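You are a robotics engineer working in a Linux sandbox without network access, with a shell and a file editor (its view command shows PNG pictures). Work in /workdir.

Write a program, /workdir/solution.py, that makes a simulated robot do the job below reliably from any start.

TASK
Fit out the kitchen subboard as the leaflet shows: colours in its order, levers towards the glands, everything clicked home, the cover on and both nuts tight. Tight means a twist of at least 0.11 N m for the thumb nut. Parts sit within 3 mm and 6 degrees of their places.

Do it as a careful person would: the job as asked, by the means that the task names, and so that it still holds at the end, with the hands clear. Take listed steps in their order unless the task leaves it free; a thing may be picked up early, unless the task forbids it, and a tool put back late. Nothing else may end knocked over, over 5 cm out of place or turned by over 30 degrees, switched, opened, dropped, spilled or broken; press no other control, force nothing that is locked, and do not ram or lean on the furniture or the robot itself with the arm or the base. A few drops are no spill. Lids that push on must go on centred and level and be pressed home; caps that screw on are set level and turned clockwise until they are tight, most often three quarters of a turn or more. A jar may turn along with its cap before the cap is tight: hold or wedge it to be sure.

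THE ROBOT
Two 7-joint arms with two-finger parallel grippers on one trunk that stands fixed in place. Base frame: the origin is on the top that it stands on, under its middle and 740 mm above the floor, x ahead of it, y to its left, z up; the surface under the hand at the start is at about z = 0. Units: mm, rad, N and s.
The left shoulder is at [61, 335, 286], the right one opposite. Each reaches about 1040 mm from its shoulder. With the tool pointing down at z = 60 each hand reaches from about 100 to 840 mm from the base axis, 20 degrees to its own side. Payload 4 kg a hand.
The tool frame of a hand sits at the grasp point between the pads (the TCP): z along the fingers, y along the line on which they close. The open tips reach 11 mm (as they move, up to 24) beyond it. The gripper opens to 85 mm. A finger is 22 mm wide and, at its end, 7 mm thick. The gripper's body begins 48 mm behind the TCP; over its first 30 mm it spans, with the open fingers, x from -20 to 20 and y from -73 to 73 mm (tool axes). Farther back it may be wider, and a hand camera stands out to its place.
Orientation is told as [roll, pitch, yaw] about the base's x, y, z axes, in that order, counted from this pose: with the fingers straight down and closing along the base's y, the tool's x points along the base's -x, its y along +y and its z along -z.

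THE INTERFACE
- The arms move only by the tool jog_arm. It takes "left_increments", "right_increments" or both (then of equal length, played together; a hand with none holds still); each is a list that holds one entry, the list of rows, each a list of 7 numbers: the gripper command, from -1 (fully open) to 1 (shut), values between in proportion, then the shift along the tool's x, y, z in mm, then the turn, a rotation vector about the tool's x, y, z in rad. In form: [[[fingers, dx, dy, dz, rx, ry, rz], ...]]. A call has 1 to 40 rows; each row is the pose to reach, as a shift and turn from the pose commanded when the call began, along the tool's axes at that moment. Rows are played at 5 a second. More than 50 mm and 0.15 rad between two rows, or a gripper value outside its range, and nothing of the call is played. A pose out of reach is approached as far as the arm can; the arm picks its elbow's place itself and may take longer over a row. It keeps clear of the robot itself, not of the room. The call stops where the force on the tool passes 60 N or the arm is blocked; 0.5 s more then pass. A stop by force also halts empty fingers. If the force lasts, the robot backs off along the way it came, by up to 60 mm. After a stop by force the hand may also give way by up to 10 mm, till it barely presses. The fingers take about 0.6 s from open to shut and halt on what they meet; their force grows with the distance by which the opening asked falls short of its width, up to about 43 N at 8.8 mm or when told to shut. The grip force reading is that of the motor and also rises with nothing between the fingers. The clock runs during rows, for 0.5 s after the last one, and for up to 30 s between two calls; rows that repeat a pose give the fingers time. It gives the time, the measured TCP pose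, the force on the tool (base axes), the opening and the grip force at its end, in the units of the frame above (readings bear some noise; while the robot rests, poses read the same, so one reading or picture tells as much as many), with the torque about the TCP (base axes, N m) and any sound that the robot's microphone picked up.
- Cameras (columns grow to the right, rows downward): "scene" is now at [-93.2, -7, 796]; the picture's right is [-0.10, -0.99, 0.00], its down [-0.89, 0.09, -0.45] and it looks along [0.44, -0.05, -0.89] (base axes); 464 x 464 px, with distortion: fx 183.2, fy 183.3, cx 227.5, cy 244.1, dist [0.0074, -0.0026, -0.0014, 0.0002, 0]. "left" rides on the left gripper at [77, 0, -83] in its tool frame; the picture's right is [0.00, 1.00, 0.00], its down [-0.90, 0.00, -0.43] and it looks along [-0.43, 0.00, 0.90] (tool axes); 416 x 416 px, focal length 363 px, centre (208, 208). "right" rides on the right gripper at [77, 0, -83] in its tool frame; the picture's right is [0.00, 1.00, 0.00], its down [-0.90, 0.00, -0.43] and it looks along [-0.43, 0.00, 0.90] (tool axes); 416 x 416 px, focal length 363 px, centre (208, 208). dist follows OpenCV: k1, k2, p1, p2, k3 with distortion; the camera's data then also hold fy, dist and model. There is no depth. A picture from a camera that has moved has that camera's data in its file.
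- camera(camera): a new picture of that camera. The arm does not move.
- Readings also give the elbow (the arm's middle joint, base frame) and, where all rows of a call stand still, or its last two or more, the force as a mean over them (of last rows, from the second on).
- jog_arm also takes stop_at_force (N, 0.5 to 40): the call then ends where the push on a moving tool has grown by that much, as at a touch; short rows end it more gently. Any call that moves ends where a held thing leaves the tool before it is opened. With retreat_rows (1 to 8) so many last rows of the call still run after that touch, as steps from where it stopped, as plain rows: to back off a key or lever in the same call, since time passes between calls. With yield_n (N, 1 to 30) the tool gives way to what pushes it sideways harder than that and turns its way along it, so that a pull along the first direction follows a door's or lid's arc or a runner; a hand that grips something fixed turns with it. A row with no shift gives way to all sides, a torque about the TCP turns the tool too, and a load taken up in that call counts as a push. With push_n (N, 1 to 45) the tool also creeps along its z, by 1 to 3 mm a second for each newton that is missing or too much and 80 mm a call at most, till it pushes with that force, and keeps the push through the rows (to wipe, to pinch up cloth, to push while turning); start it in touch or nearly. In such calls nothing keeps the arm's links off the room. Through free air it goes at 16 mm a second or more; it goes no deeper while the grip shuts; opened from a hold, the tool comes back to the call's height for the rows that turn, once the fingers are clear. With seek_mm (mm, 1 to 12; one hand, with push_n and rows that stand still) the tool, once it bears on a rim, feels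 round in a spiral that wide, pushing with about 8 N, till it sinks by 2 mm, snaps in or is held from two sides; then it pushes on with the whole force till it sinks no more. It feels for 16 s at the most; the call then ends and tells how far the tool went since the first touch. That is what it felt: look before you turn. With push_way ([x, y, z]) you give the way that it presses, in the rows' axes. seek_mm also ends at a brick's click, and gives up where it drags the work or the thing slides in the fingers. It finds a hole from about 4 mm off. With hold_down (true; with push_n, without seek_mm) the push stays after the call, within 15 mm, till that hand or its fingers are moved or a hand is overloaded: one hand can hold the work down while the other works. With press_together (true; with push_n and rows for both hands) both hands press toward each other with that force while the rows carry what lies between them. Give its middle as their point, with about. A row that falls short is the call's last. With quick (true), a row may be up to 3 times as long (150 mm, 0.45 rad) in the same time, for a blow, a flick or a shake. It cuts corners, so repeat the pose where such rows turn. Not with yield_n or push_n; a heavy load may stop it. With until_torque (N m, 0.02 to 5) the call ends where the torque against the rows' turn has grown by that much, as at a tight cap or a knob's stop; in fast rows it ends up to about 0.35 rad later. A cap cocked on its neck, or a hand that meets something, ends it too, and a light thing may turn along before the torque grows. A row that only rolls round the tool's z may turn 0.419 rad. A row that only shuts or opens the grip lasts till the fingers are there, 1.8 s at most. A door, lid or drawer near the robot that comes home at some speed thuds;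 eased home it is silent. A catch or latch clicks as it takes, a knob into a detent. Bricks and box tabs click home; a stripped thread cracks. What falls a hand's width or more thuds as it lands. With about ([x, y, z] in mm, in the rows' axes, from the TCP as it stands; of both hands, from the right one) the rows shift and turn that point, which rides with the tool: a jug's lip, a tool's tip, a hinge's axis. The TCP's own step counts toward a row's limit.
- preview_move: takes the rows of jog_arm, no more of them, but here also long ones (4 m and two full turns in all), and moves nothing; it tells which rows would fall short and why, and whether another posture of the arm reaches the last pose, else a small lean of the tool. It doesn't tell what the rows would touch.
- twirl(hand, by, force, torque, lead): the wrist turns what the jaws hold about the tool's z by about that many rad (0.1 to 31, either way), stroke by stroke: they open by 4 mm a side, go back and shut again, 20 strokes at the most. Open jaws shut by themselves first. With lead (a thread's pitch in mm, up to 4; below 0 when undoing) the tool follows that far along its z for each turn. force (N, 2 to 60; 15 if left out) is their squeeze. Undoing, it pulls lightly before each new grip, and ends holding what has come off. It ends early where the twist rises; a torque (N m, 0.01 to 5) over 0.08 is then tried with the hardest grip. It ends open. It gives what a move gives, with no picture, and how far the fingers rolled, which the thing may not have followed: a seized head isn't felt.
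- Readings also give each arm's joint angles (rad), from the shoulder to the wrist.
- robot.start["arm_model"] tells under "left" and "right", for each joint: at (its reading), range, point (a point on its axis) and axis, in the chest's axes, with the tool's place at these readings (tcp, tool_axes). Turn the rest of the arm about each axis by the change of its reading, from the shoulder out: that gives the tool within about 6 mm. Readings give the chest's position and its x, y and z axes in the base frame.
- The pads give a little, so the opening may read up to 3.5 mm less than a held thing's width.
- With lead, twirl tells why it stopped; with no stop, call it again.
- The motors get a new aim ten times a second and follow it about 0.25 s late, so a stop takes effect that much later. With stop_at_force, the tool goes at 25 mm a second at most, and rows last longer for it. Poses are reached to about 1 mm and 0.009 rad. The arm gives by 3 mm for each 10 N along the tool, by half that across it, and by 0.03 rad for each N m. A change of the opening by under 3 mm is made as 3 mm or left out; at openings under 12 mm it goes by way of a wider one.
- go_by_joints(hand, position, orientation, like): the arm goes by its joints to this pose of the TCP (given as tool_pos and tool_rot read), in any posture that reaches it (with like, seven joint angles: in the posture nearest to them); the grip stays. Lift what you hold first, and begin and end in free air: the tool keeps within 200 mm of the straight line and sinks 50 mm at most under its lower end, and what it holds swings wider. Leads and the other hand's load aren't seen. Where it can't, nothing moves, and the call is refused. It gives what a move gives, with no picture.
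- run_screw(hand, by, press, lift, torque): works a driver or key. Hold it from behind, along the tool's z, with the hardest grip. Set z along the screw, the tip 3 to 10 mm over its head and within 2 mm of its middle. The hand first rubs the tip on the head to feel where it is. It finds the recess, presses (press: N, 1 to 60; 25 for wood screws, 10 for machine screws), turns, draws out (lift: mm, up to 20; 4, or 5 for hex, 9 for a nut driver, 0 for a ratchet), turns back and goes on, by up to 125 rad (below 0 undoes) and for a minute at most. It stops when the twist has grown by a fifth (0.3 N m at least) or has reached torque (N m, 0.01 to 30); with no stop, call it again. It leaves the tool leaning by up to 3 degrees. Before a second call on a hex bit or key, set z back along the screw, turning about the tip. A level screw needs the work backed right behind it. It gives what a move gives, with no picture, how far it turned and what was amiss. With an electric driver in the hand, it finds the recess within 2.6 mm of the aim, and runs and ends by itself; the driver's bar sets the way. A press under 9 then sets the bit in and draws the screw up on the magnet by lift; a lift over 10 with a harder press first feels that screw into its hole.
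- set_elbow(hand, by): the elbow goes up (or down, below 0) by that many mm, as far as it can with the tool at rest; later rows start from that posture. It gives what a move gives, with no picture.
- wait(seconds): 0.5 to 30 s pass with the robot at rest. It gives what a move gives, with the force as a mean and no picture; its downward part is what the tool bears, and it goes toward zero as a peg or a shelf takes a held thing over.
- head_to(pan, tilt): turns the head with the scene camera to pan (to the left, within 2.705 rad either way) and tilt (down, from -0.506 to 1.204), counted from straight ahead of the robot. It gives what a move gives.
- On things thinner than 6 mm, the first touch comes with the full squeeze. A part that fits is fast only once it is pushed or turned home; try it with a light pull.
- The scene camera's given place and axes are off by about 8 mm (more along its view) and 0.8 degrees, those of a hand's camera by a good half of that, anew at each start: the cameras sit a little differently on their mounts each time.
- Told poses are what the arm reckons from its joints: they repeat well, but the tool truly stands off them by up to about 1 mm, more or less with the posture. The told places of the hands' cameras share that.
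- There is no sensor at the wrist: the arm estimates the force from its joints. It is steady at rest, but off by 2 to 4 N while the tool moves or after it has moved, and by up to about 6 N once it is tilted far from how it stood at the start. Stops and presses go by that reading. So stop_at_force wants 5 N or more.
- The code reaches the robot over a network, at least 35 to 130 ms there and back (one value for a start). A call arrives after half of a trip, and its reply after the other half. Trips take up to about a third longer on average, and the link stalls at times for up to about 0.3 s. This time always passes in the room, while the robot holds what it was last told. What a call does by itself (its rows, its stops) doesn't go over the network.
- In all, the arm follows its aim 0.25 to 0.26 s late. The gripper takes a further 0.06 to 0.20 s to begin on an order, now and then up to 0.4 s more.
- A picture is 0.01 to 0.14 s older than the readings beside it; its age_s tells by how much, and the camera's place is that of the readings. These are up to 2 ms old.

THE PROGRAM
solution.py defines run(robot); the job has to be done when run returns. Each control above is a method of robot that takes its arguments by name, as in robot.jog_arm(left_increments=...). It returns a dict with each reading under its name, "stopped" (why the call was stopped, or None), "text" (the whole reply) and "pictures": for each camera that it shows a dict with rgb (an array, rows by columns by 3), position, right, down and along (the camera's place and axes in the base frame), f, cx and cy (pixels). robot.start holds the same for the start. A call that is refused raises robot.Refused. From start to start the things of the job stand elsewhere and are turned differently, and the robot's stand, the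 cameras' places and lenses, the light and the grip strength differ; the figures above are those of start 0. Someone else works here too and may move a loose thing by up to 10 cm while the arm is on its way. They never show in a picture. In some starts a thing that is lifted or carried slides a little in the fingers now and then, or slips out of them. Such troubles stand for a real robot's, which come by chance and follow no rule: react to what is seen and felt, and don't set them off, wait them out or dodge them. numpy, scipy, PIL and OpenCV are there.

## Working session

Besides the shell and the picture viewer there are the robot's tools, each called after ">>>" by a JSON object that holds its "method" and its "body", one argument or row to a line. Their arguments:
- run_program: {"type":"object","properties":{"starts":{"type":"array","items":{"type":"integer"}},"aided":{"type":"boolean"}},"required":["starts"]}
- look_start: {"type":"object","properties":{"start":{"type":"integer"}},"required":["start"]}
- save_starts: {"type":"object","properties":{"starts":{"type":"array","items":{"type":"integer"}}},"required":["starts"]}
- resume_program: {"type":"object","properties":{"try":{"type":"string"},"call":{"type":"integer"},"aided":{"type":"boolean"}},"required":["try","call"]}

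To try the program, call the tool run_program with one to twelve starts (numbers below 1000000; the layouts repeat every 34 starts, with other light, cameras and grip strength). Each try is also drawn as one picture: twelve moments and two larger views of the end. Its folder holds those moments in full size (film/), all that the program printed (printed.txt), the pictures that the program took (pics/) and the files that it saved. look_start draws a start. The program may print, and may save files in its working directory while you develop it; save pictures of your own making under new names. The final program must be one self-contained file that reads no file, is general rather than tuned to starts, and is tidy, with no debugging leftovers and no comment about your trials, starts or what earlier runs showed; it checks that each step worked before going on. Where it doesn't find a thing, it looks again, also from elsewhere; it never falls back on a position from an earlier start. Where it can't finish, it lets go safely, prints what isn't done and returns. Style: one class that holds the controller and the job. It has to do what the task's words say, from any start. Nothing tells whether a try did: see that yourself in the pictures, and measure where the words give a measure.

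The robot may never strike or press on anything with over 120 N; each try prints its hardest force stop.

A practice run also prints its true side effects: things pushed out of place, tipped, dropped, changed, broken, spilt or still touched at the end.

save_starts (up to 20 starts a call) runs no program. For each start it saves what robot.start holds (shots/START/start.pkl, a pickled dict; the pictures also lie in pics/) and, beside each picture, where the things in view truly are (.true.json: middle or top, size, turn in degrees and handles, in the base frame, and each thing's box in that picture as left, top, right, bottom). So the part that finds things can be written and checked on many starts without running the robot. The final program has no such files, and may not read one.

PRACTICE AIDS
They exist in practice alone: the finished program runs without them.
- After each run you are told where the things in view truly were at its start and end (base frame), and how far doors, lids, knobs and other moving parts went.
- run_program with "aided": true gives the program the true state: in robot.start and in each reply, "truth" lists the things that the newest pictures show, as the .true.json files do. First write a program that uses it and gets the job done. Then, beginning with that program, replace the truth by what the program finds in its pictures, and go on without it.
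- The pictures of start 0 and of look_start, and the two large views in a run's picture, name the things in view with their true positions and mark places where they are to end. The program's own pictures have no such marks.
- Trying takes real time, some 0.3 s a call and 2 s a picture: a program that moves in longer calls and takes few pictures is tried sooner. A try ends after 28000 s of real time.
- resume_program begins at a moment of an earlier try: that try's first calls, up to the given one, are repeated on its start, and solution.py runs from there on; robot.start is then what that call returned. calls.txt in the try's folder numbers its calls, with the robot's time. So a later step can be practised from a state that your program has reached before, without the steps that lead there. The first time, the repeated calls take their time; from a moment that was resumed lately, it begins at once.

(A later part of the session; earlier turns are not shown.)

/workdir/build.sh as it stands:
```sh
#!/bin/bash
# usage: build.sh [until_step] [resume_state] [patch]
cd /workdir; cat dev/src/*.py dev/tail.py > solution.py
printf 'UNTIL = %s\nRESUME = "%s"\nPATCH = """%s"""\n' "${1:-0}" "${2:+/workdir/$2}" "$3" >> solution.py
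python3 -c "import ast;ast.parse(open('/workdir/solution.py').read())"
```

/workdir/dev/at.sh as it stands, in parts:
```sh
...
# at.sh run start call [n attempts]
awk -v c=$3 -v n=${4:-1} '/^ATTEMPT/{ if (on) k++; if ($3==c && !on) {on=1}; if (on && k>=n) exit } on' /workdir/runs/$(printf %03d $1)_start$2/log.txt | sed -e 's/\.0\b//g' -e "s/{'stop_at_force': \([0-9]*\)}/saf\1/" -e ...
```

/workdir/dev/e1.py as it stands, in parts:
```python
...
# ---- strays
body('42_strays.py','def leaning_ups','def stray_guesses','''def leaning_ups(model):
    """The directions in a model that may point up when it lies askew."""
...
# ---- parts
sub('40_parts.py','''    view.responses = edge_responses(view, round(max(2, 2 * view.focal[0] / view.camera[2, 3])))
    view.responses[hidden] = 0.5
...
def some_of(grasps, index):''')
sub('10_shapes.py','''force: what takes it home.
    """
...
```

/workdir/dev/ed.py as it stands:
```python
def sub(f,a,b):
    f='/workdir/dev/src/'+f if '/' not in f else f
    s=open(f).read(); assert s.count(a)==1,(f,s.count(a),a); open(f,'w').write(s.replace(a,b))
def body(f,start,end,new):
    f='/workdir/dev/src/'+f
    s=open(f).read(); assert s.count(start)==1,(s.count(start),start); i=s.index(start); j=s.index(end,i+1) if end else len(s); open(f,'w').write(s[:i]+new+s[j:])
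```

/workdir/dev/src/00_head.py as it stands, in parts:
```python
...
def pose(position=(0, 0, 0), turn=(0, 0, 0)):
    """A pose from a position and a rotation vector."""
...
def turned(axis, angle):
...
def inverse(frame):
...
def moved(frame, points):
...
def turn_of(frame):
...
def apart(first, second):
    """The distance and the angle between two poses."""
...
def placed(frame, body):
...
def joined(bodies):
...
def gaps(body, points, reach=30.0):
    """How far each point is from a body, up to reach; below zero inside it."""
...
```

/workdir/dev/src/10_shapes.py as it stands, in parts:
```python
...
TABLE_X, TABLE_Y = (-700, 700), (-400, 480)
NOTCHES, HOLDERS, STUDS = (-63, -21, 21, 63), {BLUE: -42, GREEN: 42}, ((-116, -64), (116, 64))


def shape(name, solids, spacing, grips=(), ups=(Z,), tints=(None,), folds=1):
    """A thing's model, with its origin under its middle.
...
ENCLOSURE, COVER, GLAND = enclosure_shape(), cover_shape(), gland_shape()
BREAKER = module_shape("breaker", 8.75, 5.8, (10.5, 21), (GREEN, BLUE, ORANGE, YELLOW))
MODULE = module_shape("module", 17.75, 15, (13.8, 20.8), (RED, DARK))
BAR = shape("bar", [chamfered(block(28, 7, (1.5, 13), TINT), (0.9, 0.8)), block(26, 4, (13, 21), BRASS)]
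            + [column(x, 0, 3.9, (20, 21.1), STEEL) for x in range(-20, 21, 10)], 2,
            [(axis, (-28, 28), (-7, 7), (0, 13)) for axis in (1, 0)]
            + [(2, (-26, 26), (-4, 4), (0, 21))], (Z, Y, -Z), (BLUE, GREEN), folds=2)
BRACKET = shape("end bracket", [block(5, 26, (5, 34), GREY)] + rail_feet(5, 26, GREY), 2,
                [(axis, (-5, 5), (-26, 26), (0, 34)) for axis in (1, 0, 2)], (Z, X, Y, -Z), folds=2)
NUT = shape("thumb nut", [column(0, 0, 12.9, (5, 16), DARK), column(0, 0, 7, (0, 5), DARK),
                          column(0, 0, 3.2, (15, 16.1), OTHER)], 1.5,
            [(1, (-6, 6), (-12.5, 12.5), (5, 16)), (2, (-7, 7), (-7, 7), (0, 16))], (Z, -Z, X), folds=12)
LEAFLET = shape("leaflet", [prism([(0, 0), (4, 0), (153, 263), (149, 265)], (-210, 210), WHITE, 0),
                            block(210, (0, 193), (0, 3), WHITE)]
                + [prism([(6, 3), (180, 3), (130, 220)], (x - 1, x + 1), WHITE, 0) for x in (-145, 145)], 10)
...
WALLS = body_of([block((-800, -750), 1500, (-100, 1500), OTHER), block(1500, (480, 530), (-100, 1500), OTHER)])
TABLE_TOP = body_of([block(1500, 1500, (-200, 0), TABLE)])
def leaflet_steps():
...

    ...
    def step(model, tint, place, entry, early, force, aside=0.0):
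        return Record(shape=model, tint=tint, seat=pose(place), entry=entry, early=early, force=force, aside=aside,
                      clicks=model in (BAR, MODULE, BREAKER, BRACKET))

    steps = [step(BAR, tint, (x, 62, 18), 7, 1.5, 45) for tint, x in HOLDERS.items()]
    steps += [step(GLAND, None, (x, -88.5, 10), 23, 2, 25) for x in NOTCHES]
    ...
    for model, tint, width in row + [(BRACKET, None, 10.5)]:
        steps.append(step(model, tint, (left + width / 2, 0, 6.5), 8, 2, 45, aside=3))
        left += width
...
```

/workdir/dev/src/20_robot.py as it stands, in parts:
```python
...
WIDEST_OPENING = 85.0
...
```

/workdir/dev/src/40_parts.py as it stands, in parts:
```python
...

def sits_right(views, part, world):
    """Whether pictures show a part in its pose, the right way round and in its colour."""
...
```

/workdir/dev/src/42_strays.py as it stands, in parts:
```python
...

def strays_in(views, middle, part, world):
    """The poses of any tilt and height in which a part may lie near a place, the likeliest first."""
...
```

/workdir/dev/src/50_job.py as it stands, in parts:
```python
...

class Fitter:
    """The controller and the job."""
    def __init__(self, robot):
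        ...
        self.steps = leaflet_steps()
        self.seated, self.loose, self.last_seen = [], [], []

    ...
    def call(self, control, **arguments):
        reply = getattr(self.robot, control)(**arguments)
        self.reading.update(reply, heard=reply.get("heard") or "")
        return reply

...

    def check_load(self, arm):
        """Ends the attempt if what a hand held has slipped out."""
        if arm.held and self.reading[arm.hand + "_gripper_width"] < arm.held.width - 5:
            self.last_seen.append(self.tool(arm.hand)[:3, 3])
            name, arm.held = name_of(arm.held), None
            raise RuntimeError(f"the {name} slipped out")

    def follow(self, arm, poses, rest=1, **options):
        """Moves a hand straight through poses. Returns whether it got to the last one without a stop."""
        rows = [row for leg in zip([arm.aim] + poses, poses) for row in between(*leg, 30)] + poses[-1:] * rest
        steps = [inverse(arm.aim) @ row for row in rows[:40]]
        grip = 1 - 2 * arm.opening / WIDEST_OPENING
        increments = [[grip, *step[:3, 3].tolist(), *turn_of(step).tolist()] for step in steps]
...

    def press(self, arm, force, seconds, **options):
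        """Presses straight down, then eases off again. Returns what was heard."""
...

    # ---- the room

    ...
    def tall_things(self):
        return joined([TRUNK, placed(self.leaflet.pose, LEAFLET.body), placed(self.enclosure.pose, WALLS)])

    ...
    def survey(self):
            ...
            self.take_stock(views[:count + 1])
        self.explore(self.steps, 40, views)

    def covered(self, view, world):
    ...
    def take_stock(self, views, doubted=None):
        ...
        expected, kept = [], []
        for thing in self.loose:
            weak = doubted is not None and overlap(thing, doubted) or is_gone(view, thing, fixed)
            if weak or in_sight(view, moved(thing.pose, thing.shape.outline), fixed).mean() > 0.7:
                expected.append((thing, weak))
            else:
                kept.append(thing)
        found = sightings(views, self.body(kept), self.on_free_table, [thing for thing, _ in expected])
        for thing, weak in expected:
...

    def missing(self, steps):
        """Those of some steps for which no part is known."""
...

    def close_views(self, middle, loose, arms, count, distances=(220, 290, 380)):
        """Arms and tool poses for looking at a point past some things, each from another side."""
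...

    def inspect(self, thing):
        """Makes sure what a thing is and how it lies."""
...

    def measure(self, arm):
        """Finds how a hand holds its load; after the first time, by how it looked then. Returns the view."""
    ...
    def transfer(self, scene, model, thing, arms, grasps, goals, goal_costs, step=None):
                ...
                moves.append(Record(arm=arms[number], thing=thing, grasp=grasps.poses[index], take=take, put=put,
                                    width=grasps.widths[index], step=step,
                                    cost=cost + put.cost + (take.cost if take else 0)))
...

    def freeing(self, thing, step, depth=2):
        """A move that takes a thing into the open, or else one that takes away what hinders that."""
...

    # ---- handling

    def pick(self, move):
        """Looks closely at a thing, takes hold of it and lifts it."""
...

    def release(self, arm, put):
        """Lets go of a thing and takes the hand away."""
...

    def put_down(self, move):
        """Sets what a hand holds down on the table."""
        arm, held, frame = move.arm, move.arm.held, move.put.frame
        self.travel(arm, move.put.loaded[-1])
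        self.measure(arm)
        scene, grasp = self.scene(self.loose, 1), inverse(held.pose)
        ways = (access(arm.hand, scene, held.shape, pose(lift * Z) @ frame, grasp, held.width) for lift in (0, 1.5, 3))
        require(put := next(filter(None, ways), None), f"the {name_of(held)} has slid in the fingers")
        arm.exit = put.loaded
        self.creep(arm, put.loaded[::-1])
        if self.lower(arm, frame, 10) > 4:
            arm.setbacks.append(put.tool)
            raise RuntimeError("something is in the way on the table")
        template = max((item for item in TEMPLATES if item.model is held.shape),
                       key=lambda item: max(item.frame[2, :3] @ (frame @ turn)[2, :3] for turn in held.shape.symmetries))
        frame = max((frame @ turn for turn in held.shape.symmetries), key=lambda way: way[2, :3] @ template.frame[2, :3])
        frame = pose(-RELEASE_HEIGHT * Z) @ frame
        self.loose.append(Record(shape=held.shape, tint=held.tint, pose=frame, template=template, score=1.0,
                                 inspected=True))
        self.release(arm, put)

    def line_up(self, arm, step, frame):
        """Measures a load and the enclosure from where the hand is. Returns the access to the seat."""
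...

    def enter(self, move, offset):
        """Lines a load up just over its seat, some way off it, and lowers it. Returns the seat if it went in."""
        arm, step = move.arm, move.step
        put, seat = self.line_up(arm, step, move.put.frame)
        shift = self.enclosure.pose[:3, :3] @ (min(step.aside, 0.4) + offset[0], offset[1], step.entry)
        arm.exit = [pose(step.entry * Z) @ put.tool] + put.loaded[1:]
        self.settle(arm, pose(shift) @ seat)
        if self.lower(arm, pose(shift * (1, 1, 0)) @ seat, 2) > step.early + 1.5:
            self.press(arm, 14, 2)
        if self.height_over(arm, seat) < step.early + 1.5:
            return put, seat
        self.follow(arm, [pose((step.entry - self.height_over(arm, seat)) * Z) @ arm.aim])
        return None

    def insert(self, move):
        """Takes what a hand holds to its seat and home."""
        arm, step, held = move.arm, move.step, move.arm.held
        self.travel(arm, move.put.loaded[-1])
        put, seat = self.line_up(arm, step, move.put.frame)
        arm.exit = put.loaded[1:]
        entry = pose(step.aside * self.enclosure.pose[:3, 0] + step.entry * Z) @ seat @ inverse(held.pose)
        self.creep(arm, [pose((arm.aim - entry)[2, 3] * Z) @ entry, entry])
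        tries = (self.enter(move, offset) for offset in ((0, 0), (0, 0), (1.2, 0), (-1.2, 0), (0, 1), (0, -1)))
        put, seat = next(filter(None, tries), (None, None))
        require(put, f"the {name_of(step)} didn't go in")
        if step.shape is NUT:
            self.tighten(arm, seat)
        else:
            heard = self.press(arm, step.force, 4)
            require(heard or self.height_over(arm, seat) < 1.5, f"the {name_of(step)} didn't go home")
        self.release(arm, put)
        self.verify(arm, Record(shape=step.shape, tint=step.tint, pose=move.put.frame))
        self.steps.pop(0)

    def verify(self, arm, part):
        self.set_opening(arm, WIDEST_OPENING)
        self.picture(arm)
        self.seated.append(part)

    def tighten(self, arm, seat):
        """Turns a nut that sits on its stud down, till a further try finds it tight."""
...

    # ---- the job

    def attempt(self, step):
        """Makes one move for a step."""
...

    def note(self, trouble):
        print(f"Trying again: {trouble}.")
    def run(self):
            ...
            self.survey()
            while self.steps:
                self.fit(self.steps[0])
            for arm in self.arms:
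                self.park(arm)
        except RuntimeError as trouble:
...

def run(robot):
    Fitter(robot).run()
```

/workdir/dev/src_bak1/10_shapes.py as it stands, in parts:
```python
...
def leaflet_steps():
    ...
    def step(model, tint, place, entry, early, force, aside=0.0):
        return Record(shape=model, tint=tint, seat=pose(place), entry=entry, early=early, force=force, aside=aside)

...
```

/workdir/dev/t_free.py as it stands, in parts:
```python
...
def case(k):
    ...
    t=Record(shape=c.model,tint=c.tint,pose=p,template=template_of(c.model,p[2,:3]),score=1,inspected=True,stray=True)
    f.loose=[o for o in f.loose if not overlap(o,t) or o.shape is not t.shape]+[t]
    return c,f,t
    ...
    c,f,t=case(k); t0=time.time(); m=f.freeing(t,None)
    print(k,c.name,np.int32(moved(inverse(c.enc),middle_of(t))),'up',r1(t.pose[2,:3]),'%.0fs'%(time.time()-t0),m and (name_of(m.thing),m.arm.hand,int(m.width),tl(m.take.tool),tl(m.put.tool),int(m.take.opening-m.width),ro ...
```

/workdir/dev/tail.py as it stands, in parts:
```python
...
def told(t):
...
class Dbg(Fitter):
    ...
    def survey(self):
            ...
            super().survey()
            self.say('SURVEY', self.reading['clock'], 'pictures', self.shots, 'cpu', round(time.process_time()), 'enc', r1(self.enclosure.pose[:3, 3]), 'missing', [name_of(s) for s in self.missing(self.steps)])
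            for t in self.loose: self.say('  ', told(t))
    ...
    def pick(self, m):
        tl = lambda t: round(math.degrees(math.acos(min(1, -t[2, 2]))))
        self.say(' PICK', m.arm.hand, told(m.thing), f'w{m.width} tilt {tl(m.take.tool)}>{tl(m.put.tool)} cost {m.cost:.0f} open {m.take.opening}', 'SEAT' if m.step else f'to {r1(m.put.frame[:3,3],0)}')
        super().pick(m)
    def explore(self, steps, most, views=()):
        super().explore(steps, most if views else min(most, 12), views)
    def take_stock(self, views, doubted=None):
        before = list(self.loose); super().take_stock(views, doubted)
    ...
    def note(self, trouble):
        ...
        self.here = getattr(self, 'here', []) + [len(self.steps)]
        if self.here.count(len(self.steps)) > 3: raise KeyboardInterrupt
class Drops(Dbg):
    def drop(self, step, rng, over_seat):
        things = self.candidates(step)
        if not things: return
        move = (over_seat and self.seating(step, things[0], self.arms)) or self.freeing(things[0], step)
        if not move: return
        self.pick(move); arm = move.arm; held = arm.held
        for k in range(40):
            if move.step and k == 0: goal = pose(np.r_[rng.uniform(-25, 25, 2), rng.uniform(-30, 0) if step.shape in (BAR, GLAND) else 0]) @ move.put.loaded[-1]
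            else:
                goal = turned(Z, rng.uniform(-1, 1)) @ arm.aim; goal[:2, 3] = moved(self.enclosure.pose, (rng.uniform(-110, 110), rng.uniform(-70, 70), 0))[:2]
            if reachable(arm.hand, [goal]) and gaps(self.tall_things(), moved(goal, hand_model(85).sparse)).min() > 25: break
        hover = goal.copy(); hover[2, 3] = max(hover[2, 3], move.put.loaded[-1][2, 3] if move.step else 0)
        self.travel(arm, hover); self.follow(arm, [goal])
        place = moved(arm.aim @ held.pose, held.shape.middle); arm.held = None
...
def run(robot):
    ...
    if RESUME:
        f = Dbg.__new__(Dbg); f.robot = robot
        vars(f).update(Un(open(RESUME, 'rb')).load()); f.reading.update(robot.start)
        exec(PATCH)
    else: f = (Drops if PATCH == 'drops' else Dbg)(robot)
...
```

```bash
cd /workdir/dev; cat > e2.py <<'E'
from ed import *
J='50_job.py'
sub('10_shapes.py',''', aside=aside,
                      clicks=model in (BAR, MODULE, BREAKER, BRACKET))''',', aside=aside)')
sub('10_shapes.py','7, 1.5, 45)','7, 1.5, CLICK_FORCE)')
sub('10_shapes.py','8, 2, 45, aside=3)','8, 2, CLICK_FORCE, aside=3)')
sub('10_shapes.py','''(116, 64))

''','''(116, 64))
CLICK_FORCE = 45

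''')
sub(J,"self.seated, self.loose, self.last_seen = [], [], []","self.seated, self.loose, self.last_seen, self.empty_places = [], [], [], []\n        self.random = np.random.default_rng(0)")
body(J,'    def check_load','    def follow','''    def check_load(self, arm):
        """Ends the attempt if what a hand held has slipped out or toppled in the fingers."""
        held, width = arm.held, self.reading[arm.hand + "_gripper_width"]
        if held and width < 4:
            self.last_seen.append(self.tool(arm.hand)[:3, 3])
            arm.held = None
            raise RuntimeError(f"the {name_of(held)} slipped out")
        if held and not held.rough and width < held.width - 5:
            held.rough = True
            raise RuntimeError(f"the {name_of(held)} has toppled in the fingers")

''')
sub(J,'''        return joined([TRUNK, placed(self.leaflet.pose, LEAFLET.body), placed(self.enclosure.pose, WALLS)])''',
'''        things = [self.leaflet] + [thing for thing in self.loose if thing.stray]
        return joined([TRUNK, placed(self.enclosure.pose, WALLS)] + [placed(thing.pose, thing.shape.body) for thing in things])''')
sub(J,"        self.explore(self.steps, 40, views)\n","        self.explore(40, views, [])\n")
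body(J,'''        for thing in self.loose:
            weak =''','''        found = sightings''','''        for thing in self.loose:
            weak = not thing.stray and (doubted is not None and overlap(thing, doubted) or is_gone(view, thing, fixed))
            if weak or not thing.stray and in_sight(view, moved(thing.pose, thing.shape.outline), fixed).mean() > 0.7:
                expected.append((thing, weak))
            else:
                kept.append(thing)
''')
body(J,'    def missing','    def close_views','''    def missing(self):
        """The steps for which no part is known."""
        names = [name_of(step) for step in self.steps]
        known = [name_of(thing) for thing in self.loose if is_sure(thing)]
        return [step for k, step in enumerate(self.steps) if known.count(names[k]) < names[:k + 1].count(names[k])]

    def forget(self, thing):
        """Takes a thing off the map, so that it is looked for anew."""
        self.loose = self.others(thing)
        self.last_seen.append(middle_of(thing))

    def explore(self, most_views, views, places):
        """Looks over the table till all parts are known, first near some places. Adds to the views so far."""
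        distances = np.linalg.norm(self.cells - self.enclosure.pose[:3, 3], axis=1)
        chances = 0.1 + np.exp(-(distances / 600) ** 4)
        for place in places:
            chances += 40 * np.exp(-(np.linalg.norm((self.cells - place)[:, :2], axis=1) / 110) ** 2)
        for view in views:
            chances[self.covered(view, self.body([]))] *= 0.25
        appeal = [np.ones(len(outlook.tools)) for outlook in self.outlooks]
        for _ in range(most_views):
            if not (missing := self.missing()):
                break
            unsure = [thing for thing in self.loose for step in missing if thing.shape is step.shape
                      and not thing.inspected and (thing.tint is None if step.tint != thing.tint else not is_sure(thing))]
            if unsure:
                self.inspect(max(unsure, key=lambda thing: thing.score))
                continue
            merits = [weights * (outlook.cells @ chances) / self.seconds_to(outlook.arm, outlook.angles)
                      for outlook, weights in zip(self.outlooks, appeal)]
            side = int(np.argmax([merit.max() for merit in merits]))
            outlook, tool = self.outlooks[side], self.outlooks[side].tools[merits[side].argmax()]
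            appeal[side] *= 1 - np.exp(-((outlook.tools - tool)[:, :3] ** 2 @ (2, 2, 2, 1e-4)).sum(1))
            if view := self.look_from(outlook.arm, tool):
                views[:] = views[-MOST_VIEWS:] + [view]
                self.take_stock(views)
                chances[self.covered(view, self.body([]))] *= 0.25

''')
body(J,'    def inspect','    def measure','''    def look_round(self, middle, loose, count, distances=(220, 290, 380)):
        """Views of a point from several sides."""
        choices = self.close_views(middle, loose, self.arms, count, distances)
        return [view for choice in choices if (view := self.look_from(*choice))]

    def inspect(self, thing):
        """Makes sure what a thing is and how it lies. One that hides its colour is taken for a missing one."""
        views = self.look_round(middle_of(thing), self.others(thing), 2)
        for count in range(len(views)):
            self.take_stock(views[:count + 1], thing if count == len(views) - 1 else None)
        for other in self.loose:
            if other is thing or overlap(other, thing):
                tints = (step.tint for step in self.missing() if step.shape is other.shape)
                other.tint, other.inspected = other.tint or next(tints, None), True

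    def hunt(self, place):
        """Looks closely round a place for missing parts that lie askew, on or in other things.

        Those that are plain to see go on the map. Returns the best guesses for the others.
        """
        inward = (self.enclosure.pose[:3, 3] - place) * (1, 1, 0)
        middle = place * (1, 1, 0) + inward * 70 / max(np.linalg.norm(inward), 140) + 45 * Z
        views, guesses = self.look_round(middle, self.loose, 5, (280, 350)), []
        for count in range(len(views)):
            self.take_stock(views[:count + 1])
        self.loose = [thing for thing in self.loose if not is_refuted(views, thing, self.body(self.others(thing)))]
        for step in sorted(self.missing(), key=lambda step: -step.shape.radius)[:3 * (len(views) > 2)]:
            for stray in strays_in(views, middle, step, joined([self.body(self.loose), TABLE_TOP])):
                if stray.inspected or all(math.dist(middle_of(stray), spot) > 20 for spot in self.empty_places):
                    (self.loose if stray.inspected else guesses).append(stray)
                    break
        return [stray for stray in guesses if stray.score > 0.12]

    def search(self):
        """Finds parts that have slipped or been moved: on the open table if they are there, else by hunting."""
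        places, views, guesses = self.last_seen or [self.enclosure.pose[:3, 3]], [], []
        for turn, count in enumerate((3, 8, 8, 12, 12)):
            self.explore(count, views, places)
            for stray in guesses:
                if name_of(stray) in map(name_of, self.missing()):
                    stray.inspected = True
                    self.loose.append(stray)
            if not self.missing():
                break
            guesses = self.hunt(places[-1 - turn % len(places)] + self.random.normal(0, 25 * turn, 3))
        self.last_seen = []

''')
sub(J,'''class Fitter:''','''def is_sure(thing):
    return thing.inspected or thing.score > 0.42


class Fitter:''')
sub(J,'''--- job

''','''--- job

MOST_VIEWS = 20


''')
sub('42_strays.py','''def strays_in''','''def is_refuted(views, thing, world):
    """Whether several views have a thing's place in sight and don't show it lying so."""
    points = moved(thing.pose, thing.shape.outline)
    views = [view for view in views if in_sight(view, points, world).mean() > 0.6]
    return len(views) > 2 and likeness(views, thing.template, thing.pose, world)[0] < 0.15


def strays_in''')
# planning
sub(J,"width=grasps.widths[index], step=step,","width=grasps.widths[index], step=step, rough=False,")
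body(J,'    def freeing','    # ---- handling','''    def dumping(self, model, frame, thing, arms, grasps):
        """The best move that lowers a thing to the open table just as it hangs, to lie as it will."""
        scene = self.scene(self.others(thing))
        spots, costs = self.open_spots(model, thing, scene)
        free = (k for k in np.argsort(grasps.costs)
                if not (thing and is_cramped(scene, frame @ grasps.poses[k], grasps.widths[k] + 7.5)))
        grasps, best = some_of(grasps, list(itertools.islice(free, 400))), np.argsort(costs)[:10]
        rests = [pose(10 * Z, k * math.tau / 8 * Z) @ resting(model, frame[2, :3]) for k in range(8)]
        goals = np.array([pose(spot) @ rest for spot in spots[best] for rest in rests])
        if len(goals) and (move := self.transfer(scene, model, thing, arms, grasps, goals, np.repeat(costs[best], 8))):
            move.rough = True
            return move
        return None

    def freeing(self, thing, step, depth=2):
        """A move that takes a thing into the open, or else one that takes away what hinders that."""
        model, grasps = thing.shape, GRASPS[thing.shape.name]
        if move := self.staging(model, thing, self.arms, grasps, step):
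            return move
        if depth and (move := self.staging(model, thing, self.arms, grasps, loose=[])):
            for other in self.others(thing):
                if not access(move.arm.hand, self.scene([other]), model, thing.pose, move.grasp, move.width):
                    if clearing := self.freeing(other, None, depth - 1):
                        return clearing
        return None if model is COVER else self.dumping(model, thing.pose, thing, self.arms, rough_grasps(thing))

    def plan(self, step):
        """The next move for a step: to the seat if there is one, else one that prepares for that."""
        things = [thing for thing in self.loose if thing.stray]
        if not things:
            things = self.candidates(step)[:sum(name_of(other) == name_of(step) for other in self.steps)]
            if moves := [move for thing in things if (move := self.seating(step, thing, self.arms))]:
                return min(moves, key=lambda move: move.cost)
        for thing in things:
            if move := self.freeing(thing, step if thing.shape is step.shape else None):
                return move
        self.forget(things[0])
        raise RuntimeError(f"no way to take hold of the {name_of(things[0])} was found")

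''')
body(J,'    def pick','    def release','''    def approach(self, move):
        """Brings a hand over a thing and looks at it once more. Returns the thing and the access to it."""
        arm, known = move.arm, move.thing
        hover = outlook = move.take.empty[-1]
        if known.stray:
            self.travel(arm, hover)
            return known, move.take
        ray = middle_of(known) - (hover @ arm.mount)[:3, 3]
        if ray[2] > -0.7 * np.linalg.norm(ray) or ray @ (hover @ arm.mount)[:3, 2] < 0.92 * np.linalg.norm(ray):
            _, outlook = next(self.close_views(middle_of(known), self.others(known), [arm], 1), (arm, hover))
        self.set_opening(arm, WIDEST_OPENING)
        self.travel(arm, outlook)
        self.take_stock([self.picture(arm)], known)
        matches = [(apart(thing.pose @ turn, known.pose), thing, thing.pose @ turn)
                   for thing in self.candidates(known) for turn in known.shape.symmetries]
        matches = [(angle, thing, frame) for (distance, angle), thing, frame in matches if distance < 20 and angle < 0.3]
        require(matches, f"the {name_of(known)} wasn't where it had been")
        _, thing, frame = min(matches, key=lambda match: match[0])
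        take = access(arm.hand, self.scene(self.others(thing), 0.7), thing.shape, frame, move.grasp, move.width)
        require(take, f"the {name_of(thing)} couldn't be taken as planned")
        if outlook is not hover:
            self.travel(arm, take.empty[-1])
        return thing, take

    def pick(self, move):
        """Takes hold of a thing and lifts it."""
        arm, (thing, take) = move.arm, self.approach(move)
        self.set_opening(arm, take.opening)
        arm.exit = take.empty
        try:
            self.creep(arm, take.empty[::-1])
            error = inverse(take.tool) @ self.tool(arm.hand)
            self.set_opening(arm, 0)
            width = self.reading[arm.hand + "_gripper_width"]
            require(width > 5 if move.rough else -4.5 < width - move.width < 2.5, f"the fingers missed the {name_of(thing)}")
        except RuntimeError:
            self.set_opening(arm, take.opening)
            self.forget(thing)
            self.empty_places.append(middle_of(thing))
            arm.setbacks.append(take.tool)
            raise
        grasp = move.grasp @ pose(error[:3, 3] * (1, 0, 1), turn_of(error) * Y)
        arm.held = Record(shape=thing.shape, tint=thing.tint, width=move.width, pose=inverse(grasp), looks=None,
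                          rough=move.rough or thing.stray)
        self.loose, arm.exit = self.others(thing), take.loaded
        if not arm.held.rough:
            self.measure(arm)
        self.withdraw(arm)

''')
body(J,'    def put_down','    def line_up','''    def put_down(self, move):
        """Sets what a hand holds down on the table. What it holds only roughly has to be looked for there."""
        arm, held, put, frame = move.arm, move.arm.held, move.put, move.put.frame
        self.travel(arm, put.loaded[-1])
        if not held.rough:
            self.measure(arm)
            scene, grasp = self.scene(self.loose, 1), inverse(held.pose)
            ways = (access(arm.hand, scene, held.shape, pose(lift * Z) @ frame, grasp, held.width) for lift in (0, 1.5, 3))
            require(put := next(filter(None, ways), None), f"the {name_of(held)} has slid in the fingers")
        arm.exit = put.loaded
        self.creep(arm, put.loaded[::-1])
        if self.lower(arm, frame, 25 if held.rough else 10) > 4 and not held.rough:
            arm.setbacks.append(put.tool)
            raise RuntimeError("something is in the way on the table")
        if held.rough:
            self.last_seen.append(frame[:3, 3])
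        else:
            self.loose.append(as_lying(held, pose(-RELEASE_HEIGHT * Z) @ frame))
        self.release(arm, put)

''')
sub('40_parts.py','''def sits_right''','''def as_lying(part, frame):
    """A part that was set down in a resting pose, as a thing on the map."""
    ways = [(frame @ turn, template) for turn in part.shape.symmetries for template in TEMPLATES
            if template.model is part.shape]
    frame, template = max(ways, key=lambda way: way[0][2, :3] @ way[1].frame[2, :3])
    return Record(shape=part.shape, tint=part.tint, pose=frame, template=template, score=1.0, inspected=True,
                  stray=False)


def sits_right''')
body(J,'    def enter','    # ---- the job','''    def enter(self, move, offset):
        """Lines a load up just over its seat, some way off it, and takes it home. Returns the access if it went."""
        arm, step = move.arm, move.step
        put, seat = self.line_up(arm, step, move.put.frame)
        shift = self.enclosure.pose[:3, :3] @ (min(step.aside, 0.4) + offset[0], offset[1], step.entry)
        arm.exit = [pose(step.entry * Z) @ put.tool] + put.loaded[1:]
        self.settle(arm, pose(shift) @ seat)
        arm.clicks = 0
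        if self.lower(arm, pose(shift * (1, 1, 0)) @ seat, 2) > step.early + 1.5:
            self.press(arm, 14, 2)
        if self.height_over(arm, seat) < step.early + 1.5 or arm.clicks:
            if step.shape is NUT:
                return put
            self.press(arm, step.force, 4)
            if arm.clicks if step.force == CLICK_FORCE else self.height_over(arm, seat) < 1.5:
                return put
        self.follow(arm, [pose((step.entry - self.height_over(arm, seat)) * Z) @ arm.aim])
        return None

    def insert(self, move):
        """Takes what a hand holds to its seat and home."""
        arm, step, held = move.arm, move.step, move.arm.held
        self.travel(arm, move.put.loaded[-1])
        put, seat = self.line_up(arm, step, move.put.frame)
        arm.exit = put.loaded[1:]
        entry = pose(step.aside * self.enclosure.pose[:3, 0] + step.entry * Z) @ seat @ inverse(held.pose)
        self.creep(arm, [pose((arm.aim - entry)[2, 3] * Z) @ entry, entry])
        tries = (self.enter(move, offset) for offset in ((0, 0), (0, 0), (1.2, 0), (-1.2, 0), (0, 1), (0, -1)))
        put = next(filter(None, tries), None)
        held.rough = not put
        require(put, f"the {name_of(step)} didn't go in")
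        done = step.shape is not NUT or self.tighten(arm)
        self.release(arm, put)
        part = Record(shape=step.shape, tint=step.tint, pose=move.put.frame, step=step)
        self.set_opening(arm, WIDEST_OPENING)
        if not (done and self.verified(part, [self.picture(arm)])):
            self.last_seen.append(middle_of(part))
            raise RuntimeError(f"the {name_of(step)} isn't in its place")
        self.seated.append(part)
        self.steps.pop(0)

    def verified(self, part, views):
        """Whether some views, or else closer ones from other sides, show a part in its seat."""
        def shown_by(pictures):
            for view in pictures:
                prepare(view, self.enclosure.pose)
            return bool(pictures) and sits_right(pictures, part, world)

        things = [self.enclosure] + [thing for thing in self.seated + self.loose if thing is not part]
        world = joined([placed(thing.pose, thing.shape.body) for thing in things])
        return shown_by(views) or any(shown_by([view]) for view in self.look_round(middle_of(part), self.loose, 3))

    def tighten(self, arm):
        """Turns a nut that sits on its stud down. Returns whether a further try found it tight."""
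        arm.held = None
        for _ in range(9):
            reply = self.call("twirl", hand=arm.hand, by=31, force=15, torque=NUT_TORQUE, lead=1.0)
            arm.aim, arm.opening = self.tool(arm.hand), self.reading[arm.hand + "_gripper_width"]
            if reply["stopped"] and reply["fingers rolled"] < 1:
                return True
        return False

    def let_go(self, arm):
        """Lowers a load till it touches whatever is under it, and lets go."""
        start, opening = arm.aim, arm.held.width + 8
        self.last_seen.append(start[:3, 3])
        arm.held = None
        self.follow(arm, [pose(-start[2, 3] * Z) @ start], stop_at_force=7)
        self.set_opening(arm, opening)
        self.follow(arm, [start])

    def recover(self):
        """Gets the hands back up and empty after an attempt has failed."""
        for arm in self.arms:
            for _ in range(4):
                try:
                    self.withdraw(arm)
                    if held := arm.held:
                        grasp = only(inverse(held.pose), held.width)
                        step = self.steps[0] if self.steps[0].shape is held.shape else None
                        move = (self.staging(held.shape, None, [arm], grasp, step)
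                                or self.dumping(held.shape, arm.aim @ held.pose, None, [arm], grasp))
                        require(move, "no room to set a part down was found")
                        held.rough |= move.rough
                        self.put_down(move)
                except RuntimeError as trouble:
                    self.note(trouble)
            if arm.held:
                self.let_go(arm)

''')
sub(J,'''        self.reading.update(reply, heard=reply.get("heard") or "")
''','''        self.reading.update(reply)
        self.clicks += "snap" in (reply.get("heard") or "")
''')
sub(J,"        self.random = np","        self.clicks, self.random = 0, np")
s=open('/workdir/dev/src/'+J).read().replace('arm.clicks','self.clicks'); open('/workdir/dev/src/'+J,'w').write(s)
sub(J,"MOST_VIEWS = 20\n","MOST_VIEWS = 20\nNUT_TORQUE = 0.3\n")
body(J,'    def press','    # ---- the room','''    def press(self, arm, force, seconds):
        """Presses straight down, a little harder still if a click is due and doesn't come, and eases off."""
        self.follow(arm, [arm.aim], rest=5 * seconds, push_n=force, push_way=(-arm.aim[2, :3]).tolist())
        if force == CLICK_FORCE and not self.clicks:
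            self.follow(arm, [pose(-depth * Z) @ arm.aim for depth in (1, 2, 3)], rest=4)
        for _ in range(3):
            left = self.reading[arm.hand + "_wrist_force"][2]
            if left > 6:
                self.follow(arm, [pose(0.35 * left * Z) @ arm.aim])

''')
body(J,'    def attempt','    def note','''    def recheck_glands(self):
        """Takes up again the steps of glands that have come out of their notches, which don't click."""
        glands = [part for part in self.seated if part.shape is GLAND]
        views = self.look_round(np.mean([middle_of(part) for part in glands], 0), self.loose, 1)
        for part in glands:
            if not self.verified(part, views):
                self.seated = [other for other in self.seated if other is not part]
                self.steps.insert(0, part.step)
                self.last_seen.append(middle_of(part))

    def attempt(self, step):
        """Makes one move for a step."""
        move = self.plan(step)
        self.pick(move)
        if move.step:
            self.insert(move)
        else:
            self.put_down(move)

    def fit(self, step):
        """Works at a step till it is done."""
        for _ in range(14):
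            if self.last_seen or any(other is step for other in self.missing()):
                self.search()
            require(self.candidates(step), f"no {name_of(step)} was found")
            try:
                self.attempt(step)
            except RuntimeError as trouble:
                self.note(trouble)
                self.recover()
            if not self.steps or self.steps[0] is not step:
                return
        raise RuntimeError(f"the {name_of(step)} couldn't be fitted")

''')
sub(J,'''            while self.steps:
                self.fit''','''            while self.steps:
                if self.steps[0].shape is COVER:
                    self.recheck_glands()
                self.fit''')
E
python3 e2.py; cd ..; grep -n "jog" runs/016_start3/log.txt | sed -n '/ 27[2-6] t/p' | cut -c1-200; cd dev; export OMP_NUM_THREADS=1; sed -i 's/    f.loose=\[o for o in f.loose if not/    for o in f.loose: o.stray=False\n&/' t_free.py;  sed -i 's/int(m.width),/m.rough,int(m.width),/' t_free.py; python3 t_free.py 9 18
```

```text
415:   272 t707 r jog 2r [0.4, 0.2, 10.3] {'stop_at_force': 7} -> [327.5, 89.4, 76.3] F [1.0, -2.0, -0.0] w 35.5 stopped=stopped in row 2 (right hand): the force on the tool changed by as much as was 
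418:   273 t712 r jog 21r [0.0, 0.0, 0.0] {'push_n': 45} -> [327.8, 89.9, 75.0] F [-6.0, -13.0, 42.0] w 35.5 heard=snap
419:   274 t712 r jog 2r [-0.7, -0.0, -14.9]  -> [327.8, 89.9, 75.0] F [-1.0, -4.0, 14.0] w 35.5
420:   275 t713 r jog 2r [-0.2, 0.0, -4.9]  -> [327.8, 89.9, 75.0] F [0.0, -2.0, 6.0] w 35.5
421:   276 t714 r jog 2r [-0.1, 0.0, -2.2]  -> [327.8, 89.9, 75.0] F [1.0, -1.0, 1.0] w 35.5
9 gland [ -12 -103   11] up [0.0, 0.1, -1.0] 2s ('gland', 'right', True, 30, 0, 0, 16, 20, [0.0, 0.1, -1.0])
18 green bar [-76  54  28] up [1.0, -0.0, -0.1] 10s None
```

```bash
cd /workdir/dev; export OMP_NUM_THREADS=1; cat > e3.py <<'E'
from ed import *
J='50_job.py'
sub(J,'''        spots, costs = self.open_spots(model, thing, scene)
        free =''','''        spots, costs = self.open_spots(model, thing, scene)
        scene.bare = TRUNK
        free =''')
T='/workdir/dev/tail.py'
sub(T,"self.missing(self.steps)","self.missing()")
sub(T,'''    def explore(self, steps, most, views=()):
        super().explore(steps, most if views else min(most, 12), views)
''','''    def search(self):
        m = self.missing()
        if m: self.checkpoint(); self.say(f'SEARCH call {self.n}', [name_of(s) for s in m], r1(self.last_seen, 0))
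        before = list(self.loose); n = self.shots; super().search()
        if m: self.say('FOUND', self.shots - n, 'views', [told(t) + ' STRAY' * t.stray for t in self.loose if not any(o.shape is t.shape and math.dist(middle_of(o), middle_of(t)) < 15 for o in before)], 'missing', [name_of(s) for s in self.missing()])
    def hunt(self, place):
        self.say('  hunt', r1(place, 0), f'cpu {time.process_time():.0f}'); g = super().hunt(place)
        self.say('  hunted', [told(t) for t in self.loose if t.stray], 'weak', [told(t) for t in g], f'cpu {time.process_time():.0f}'); return g
    def inspect(self, thing):
        self.say('  inspect', told(thing)); super().inspect(thing)
    def verified(self, part, views):
        n = self.shots; ok = super().verified(part, views)
        if self.shots > n or not ok: self.say('VERIFY', self.n, name_of(part), ok, self.shots - n)
        return ok
''')
sub(T,"'SEAT' if m.step else","'SEAT' if m.step else 'ROUGH' if m.rough else")
sub(T,"if self.here.count(len(self.steps)) > 3","if self.here.count(len(self.steps)) > 6")
s=open(T).read(); i=s.index('class Drops'); j=s.index('def run(robot)')
s=s[:i]+'''class Drops(Dbg):
    dropped = ()
    def insert(self, move):
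        s = int(os.getcwd().split('start')[-1]); k = 20 - len(self.steps); rng = np.random.default_rng([s, k])
        if k in self.dropped or rng.random() > (0.55 if move.step.shape in (BAR, NUT, BRACKET) else 0.27): return super().insert(move)
        self.dropped += (k,); arm = move.arm; held = arm.held
        for _ in range(40):
            goal = move.put.loaded[-1].copy(); goal[:2, 3] = (goal[:2, 3] + moved(self.enclosure.pose, (rng.uniform(-200, 200), rng.uniform(-200, 100), 0))[:2]) / 2
            goal = goal @ turned(Z, rng.uniform(-.6, .6)) @ pose(turn=np.r_[rng.uniform(-.15, .15, 2), 0]); goal[2, 3] += rng.uniform(5, 40)
            if reachable(arm.hand, [goal]) and gaps(self.tall_things(), moved(goal, hand_model(85).sparse)).min() > 25: break
        self.travel(arm, goal); arm.held = None
        self.set_opening(arm, min(85, held.width + 12)); self.follow(arm, [pose(20 * Z) @ arm.aim]); self.say('DROP', self.n, name_of(held)); arm.held = held
        self.set_opening(arm, 0); self.say('NOT DROPPED'); super().insert(move)
'''+s[j:]
s=s.replace("f = Dbg.__new__(Dbg)","cls = Drops if 'drops' in PATCH else Dbg; f = cls.__new__(cls)").replace("exec(PATCH)","exec(PATCH.replace('drops', ''))")
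open(T,'w').write(s)
E
python3 e3.py; python3 t_free.py 18; cat > sum.sh <<'E'
#!/bin/bash
# sum.sh run [starts]
r=$(printf %03d $1); shift
for d in $(if [ $# -gt 0 ]; then for s in "$@"; do echo /workdir/runs/${r}_start$s; done; else ls -d /workdir/runs/${r}_start*; fi); do echo "== $d" | sed 's/.*runs.//'
awk '/^ATTEMPT/{c=$3; st=$5} /^ PICK/{p=$0} /^TROUBLE/{sub(/ PICK /,"",p); print c, "s" st, substr($0,9), "|", substr(p,1,120); p=""} /^Traceback/{t=1} t{print} /REFUSED/&&!/go_by/{print c, $0} /^FOUND|^VERIFY|NOT DROPPED/{print "  ", substr($0,1,220)} /^SURVEY/{ if ($0 !~ /missing \[\]/ || $4>30) print }' $d/log.txt | sed -e 's/\.0\b//g' -e 's/, /,/g' -e 's/-0\([],]\)/0\1/g' -e 's/missing \[\]//' -e 's/\(\[[-0-9]*\)\.[0-9]\(,[-0-9]*\)\.[0-9]/\1\2/g'; done
E
cd ..; ./build.sh
```

```text
18 green bar [-76  54  28] up [1.0, -0.0, -0.1] 5s ('green bar', 'left', True, 15, 0, 0, 11, 24, [1.0, -0.0, -0.1])
```

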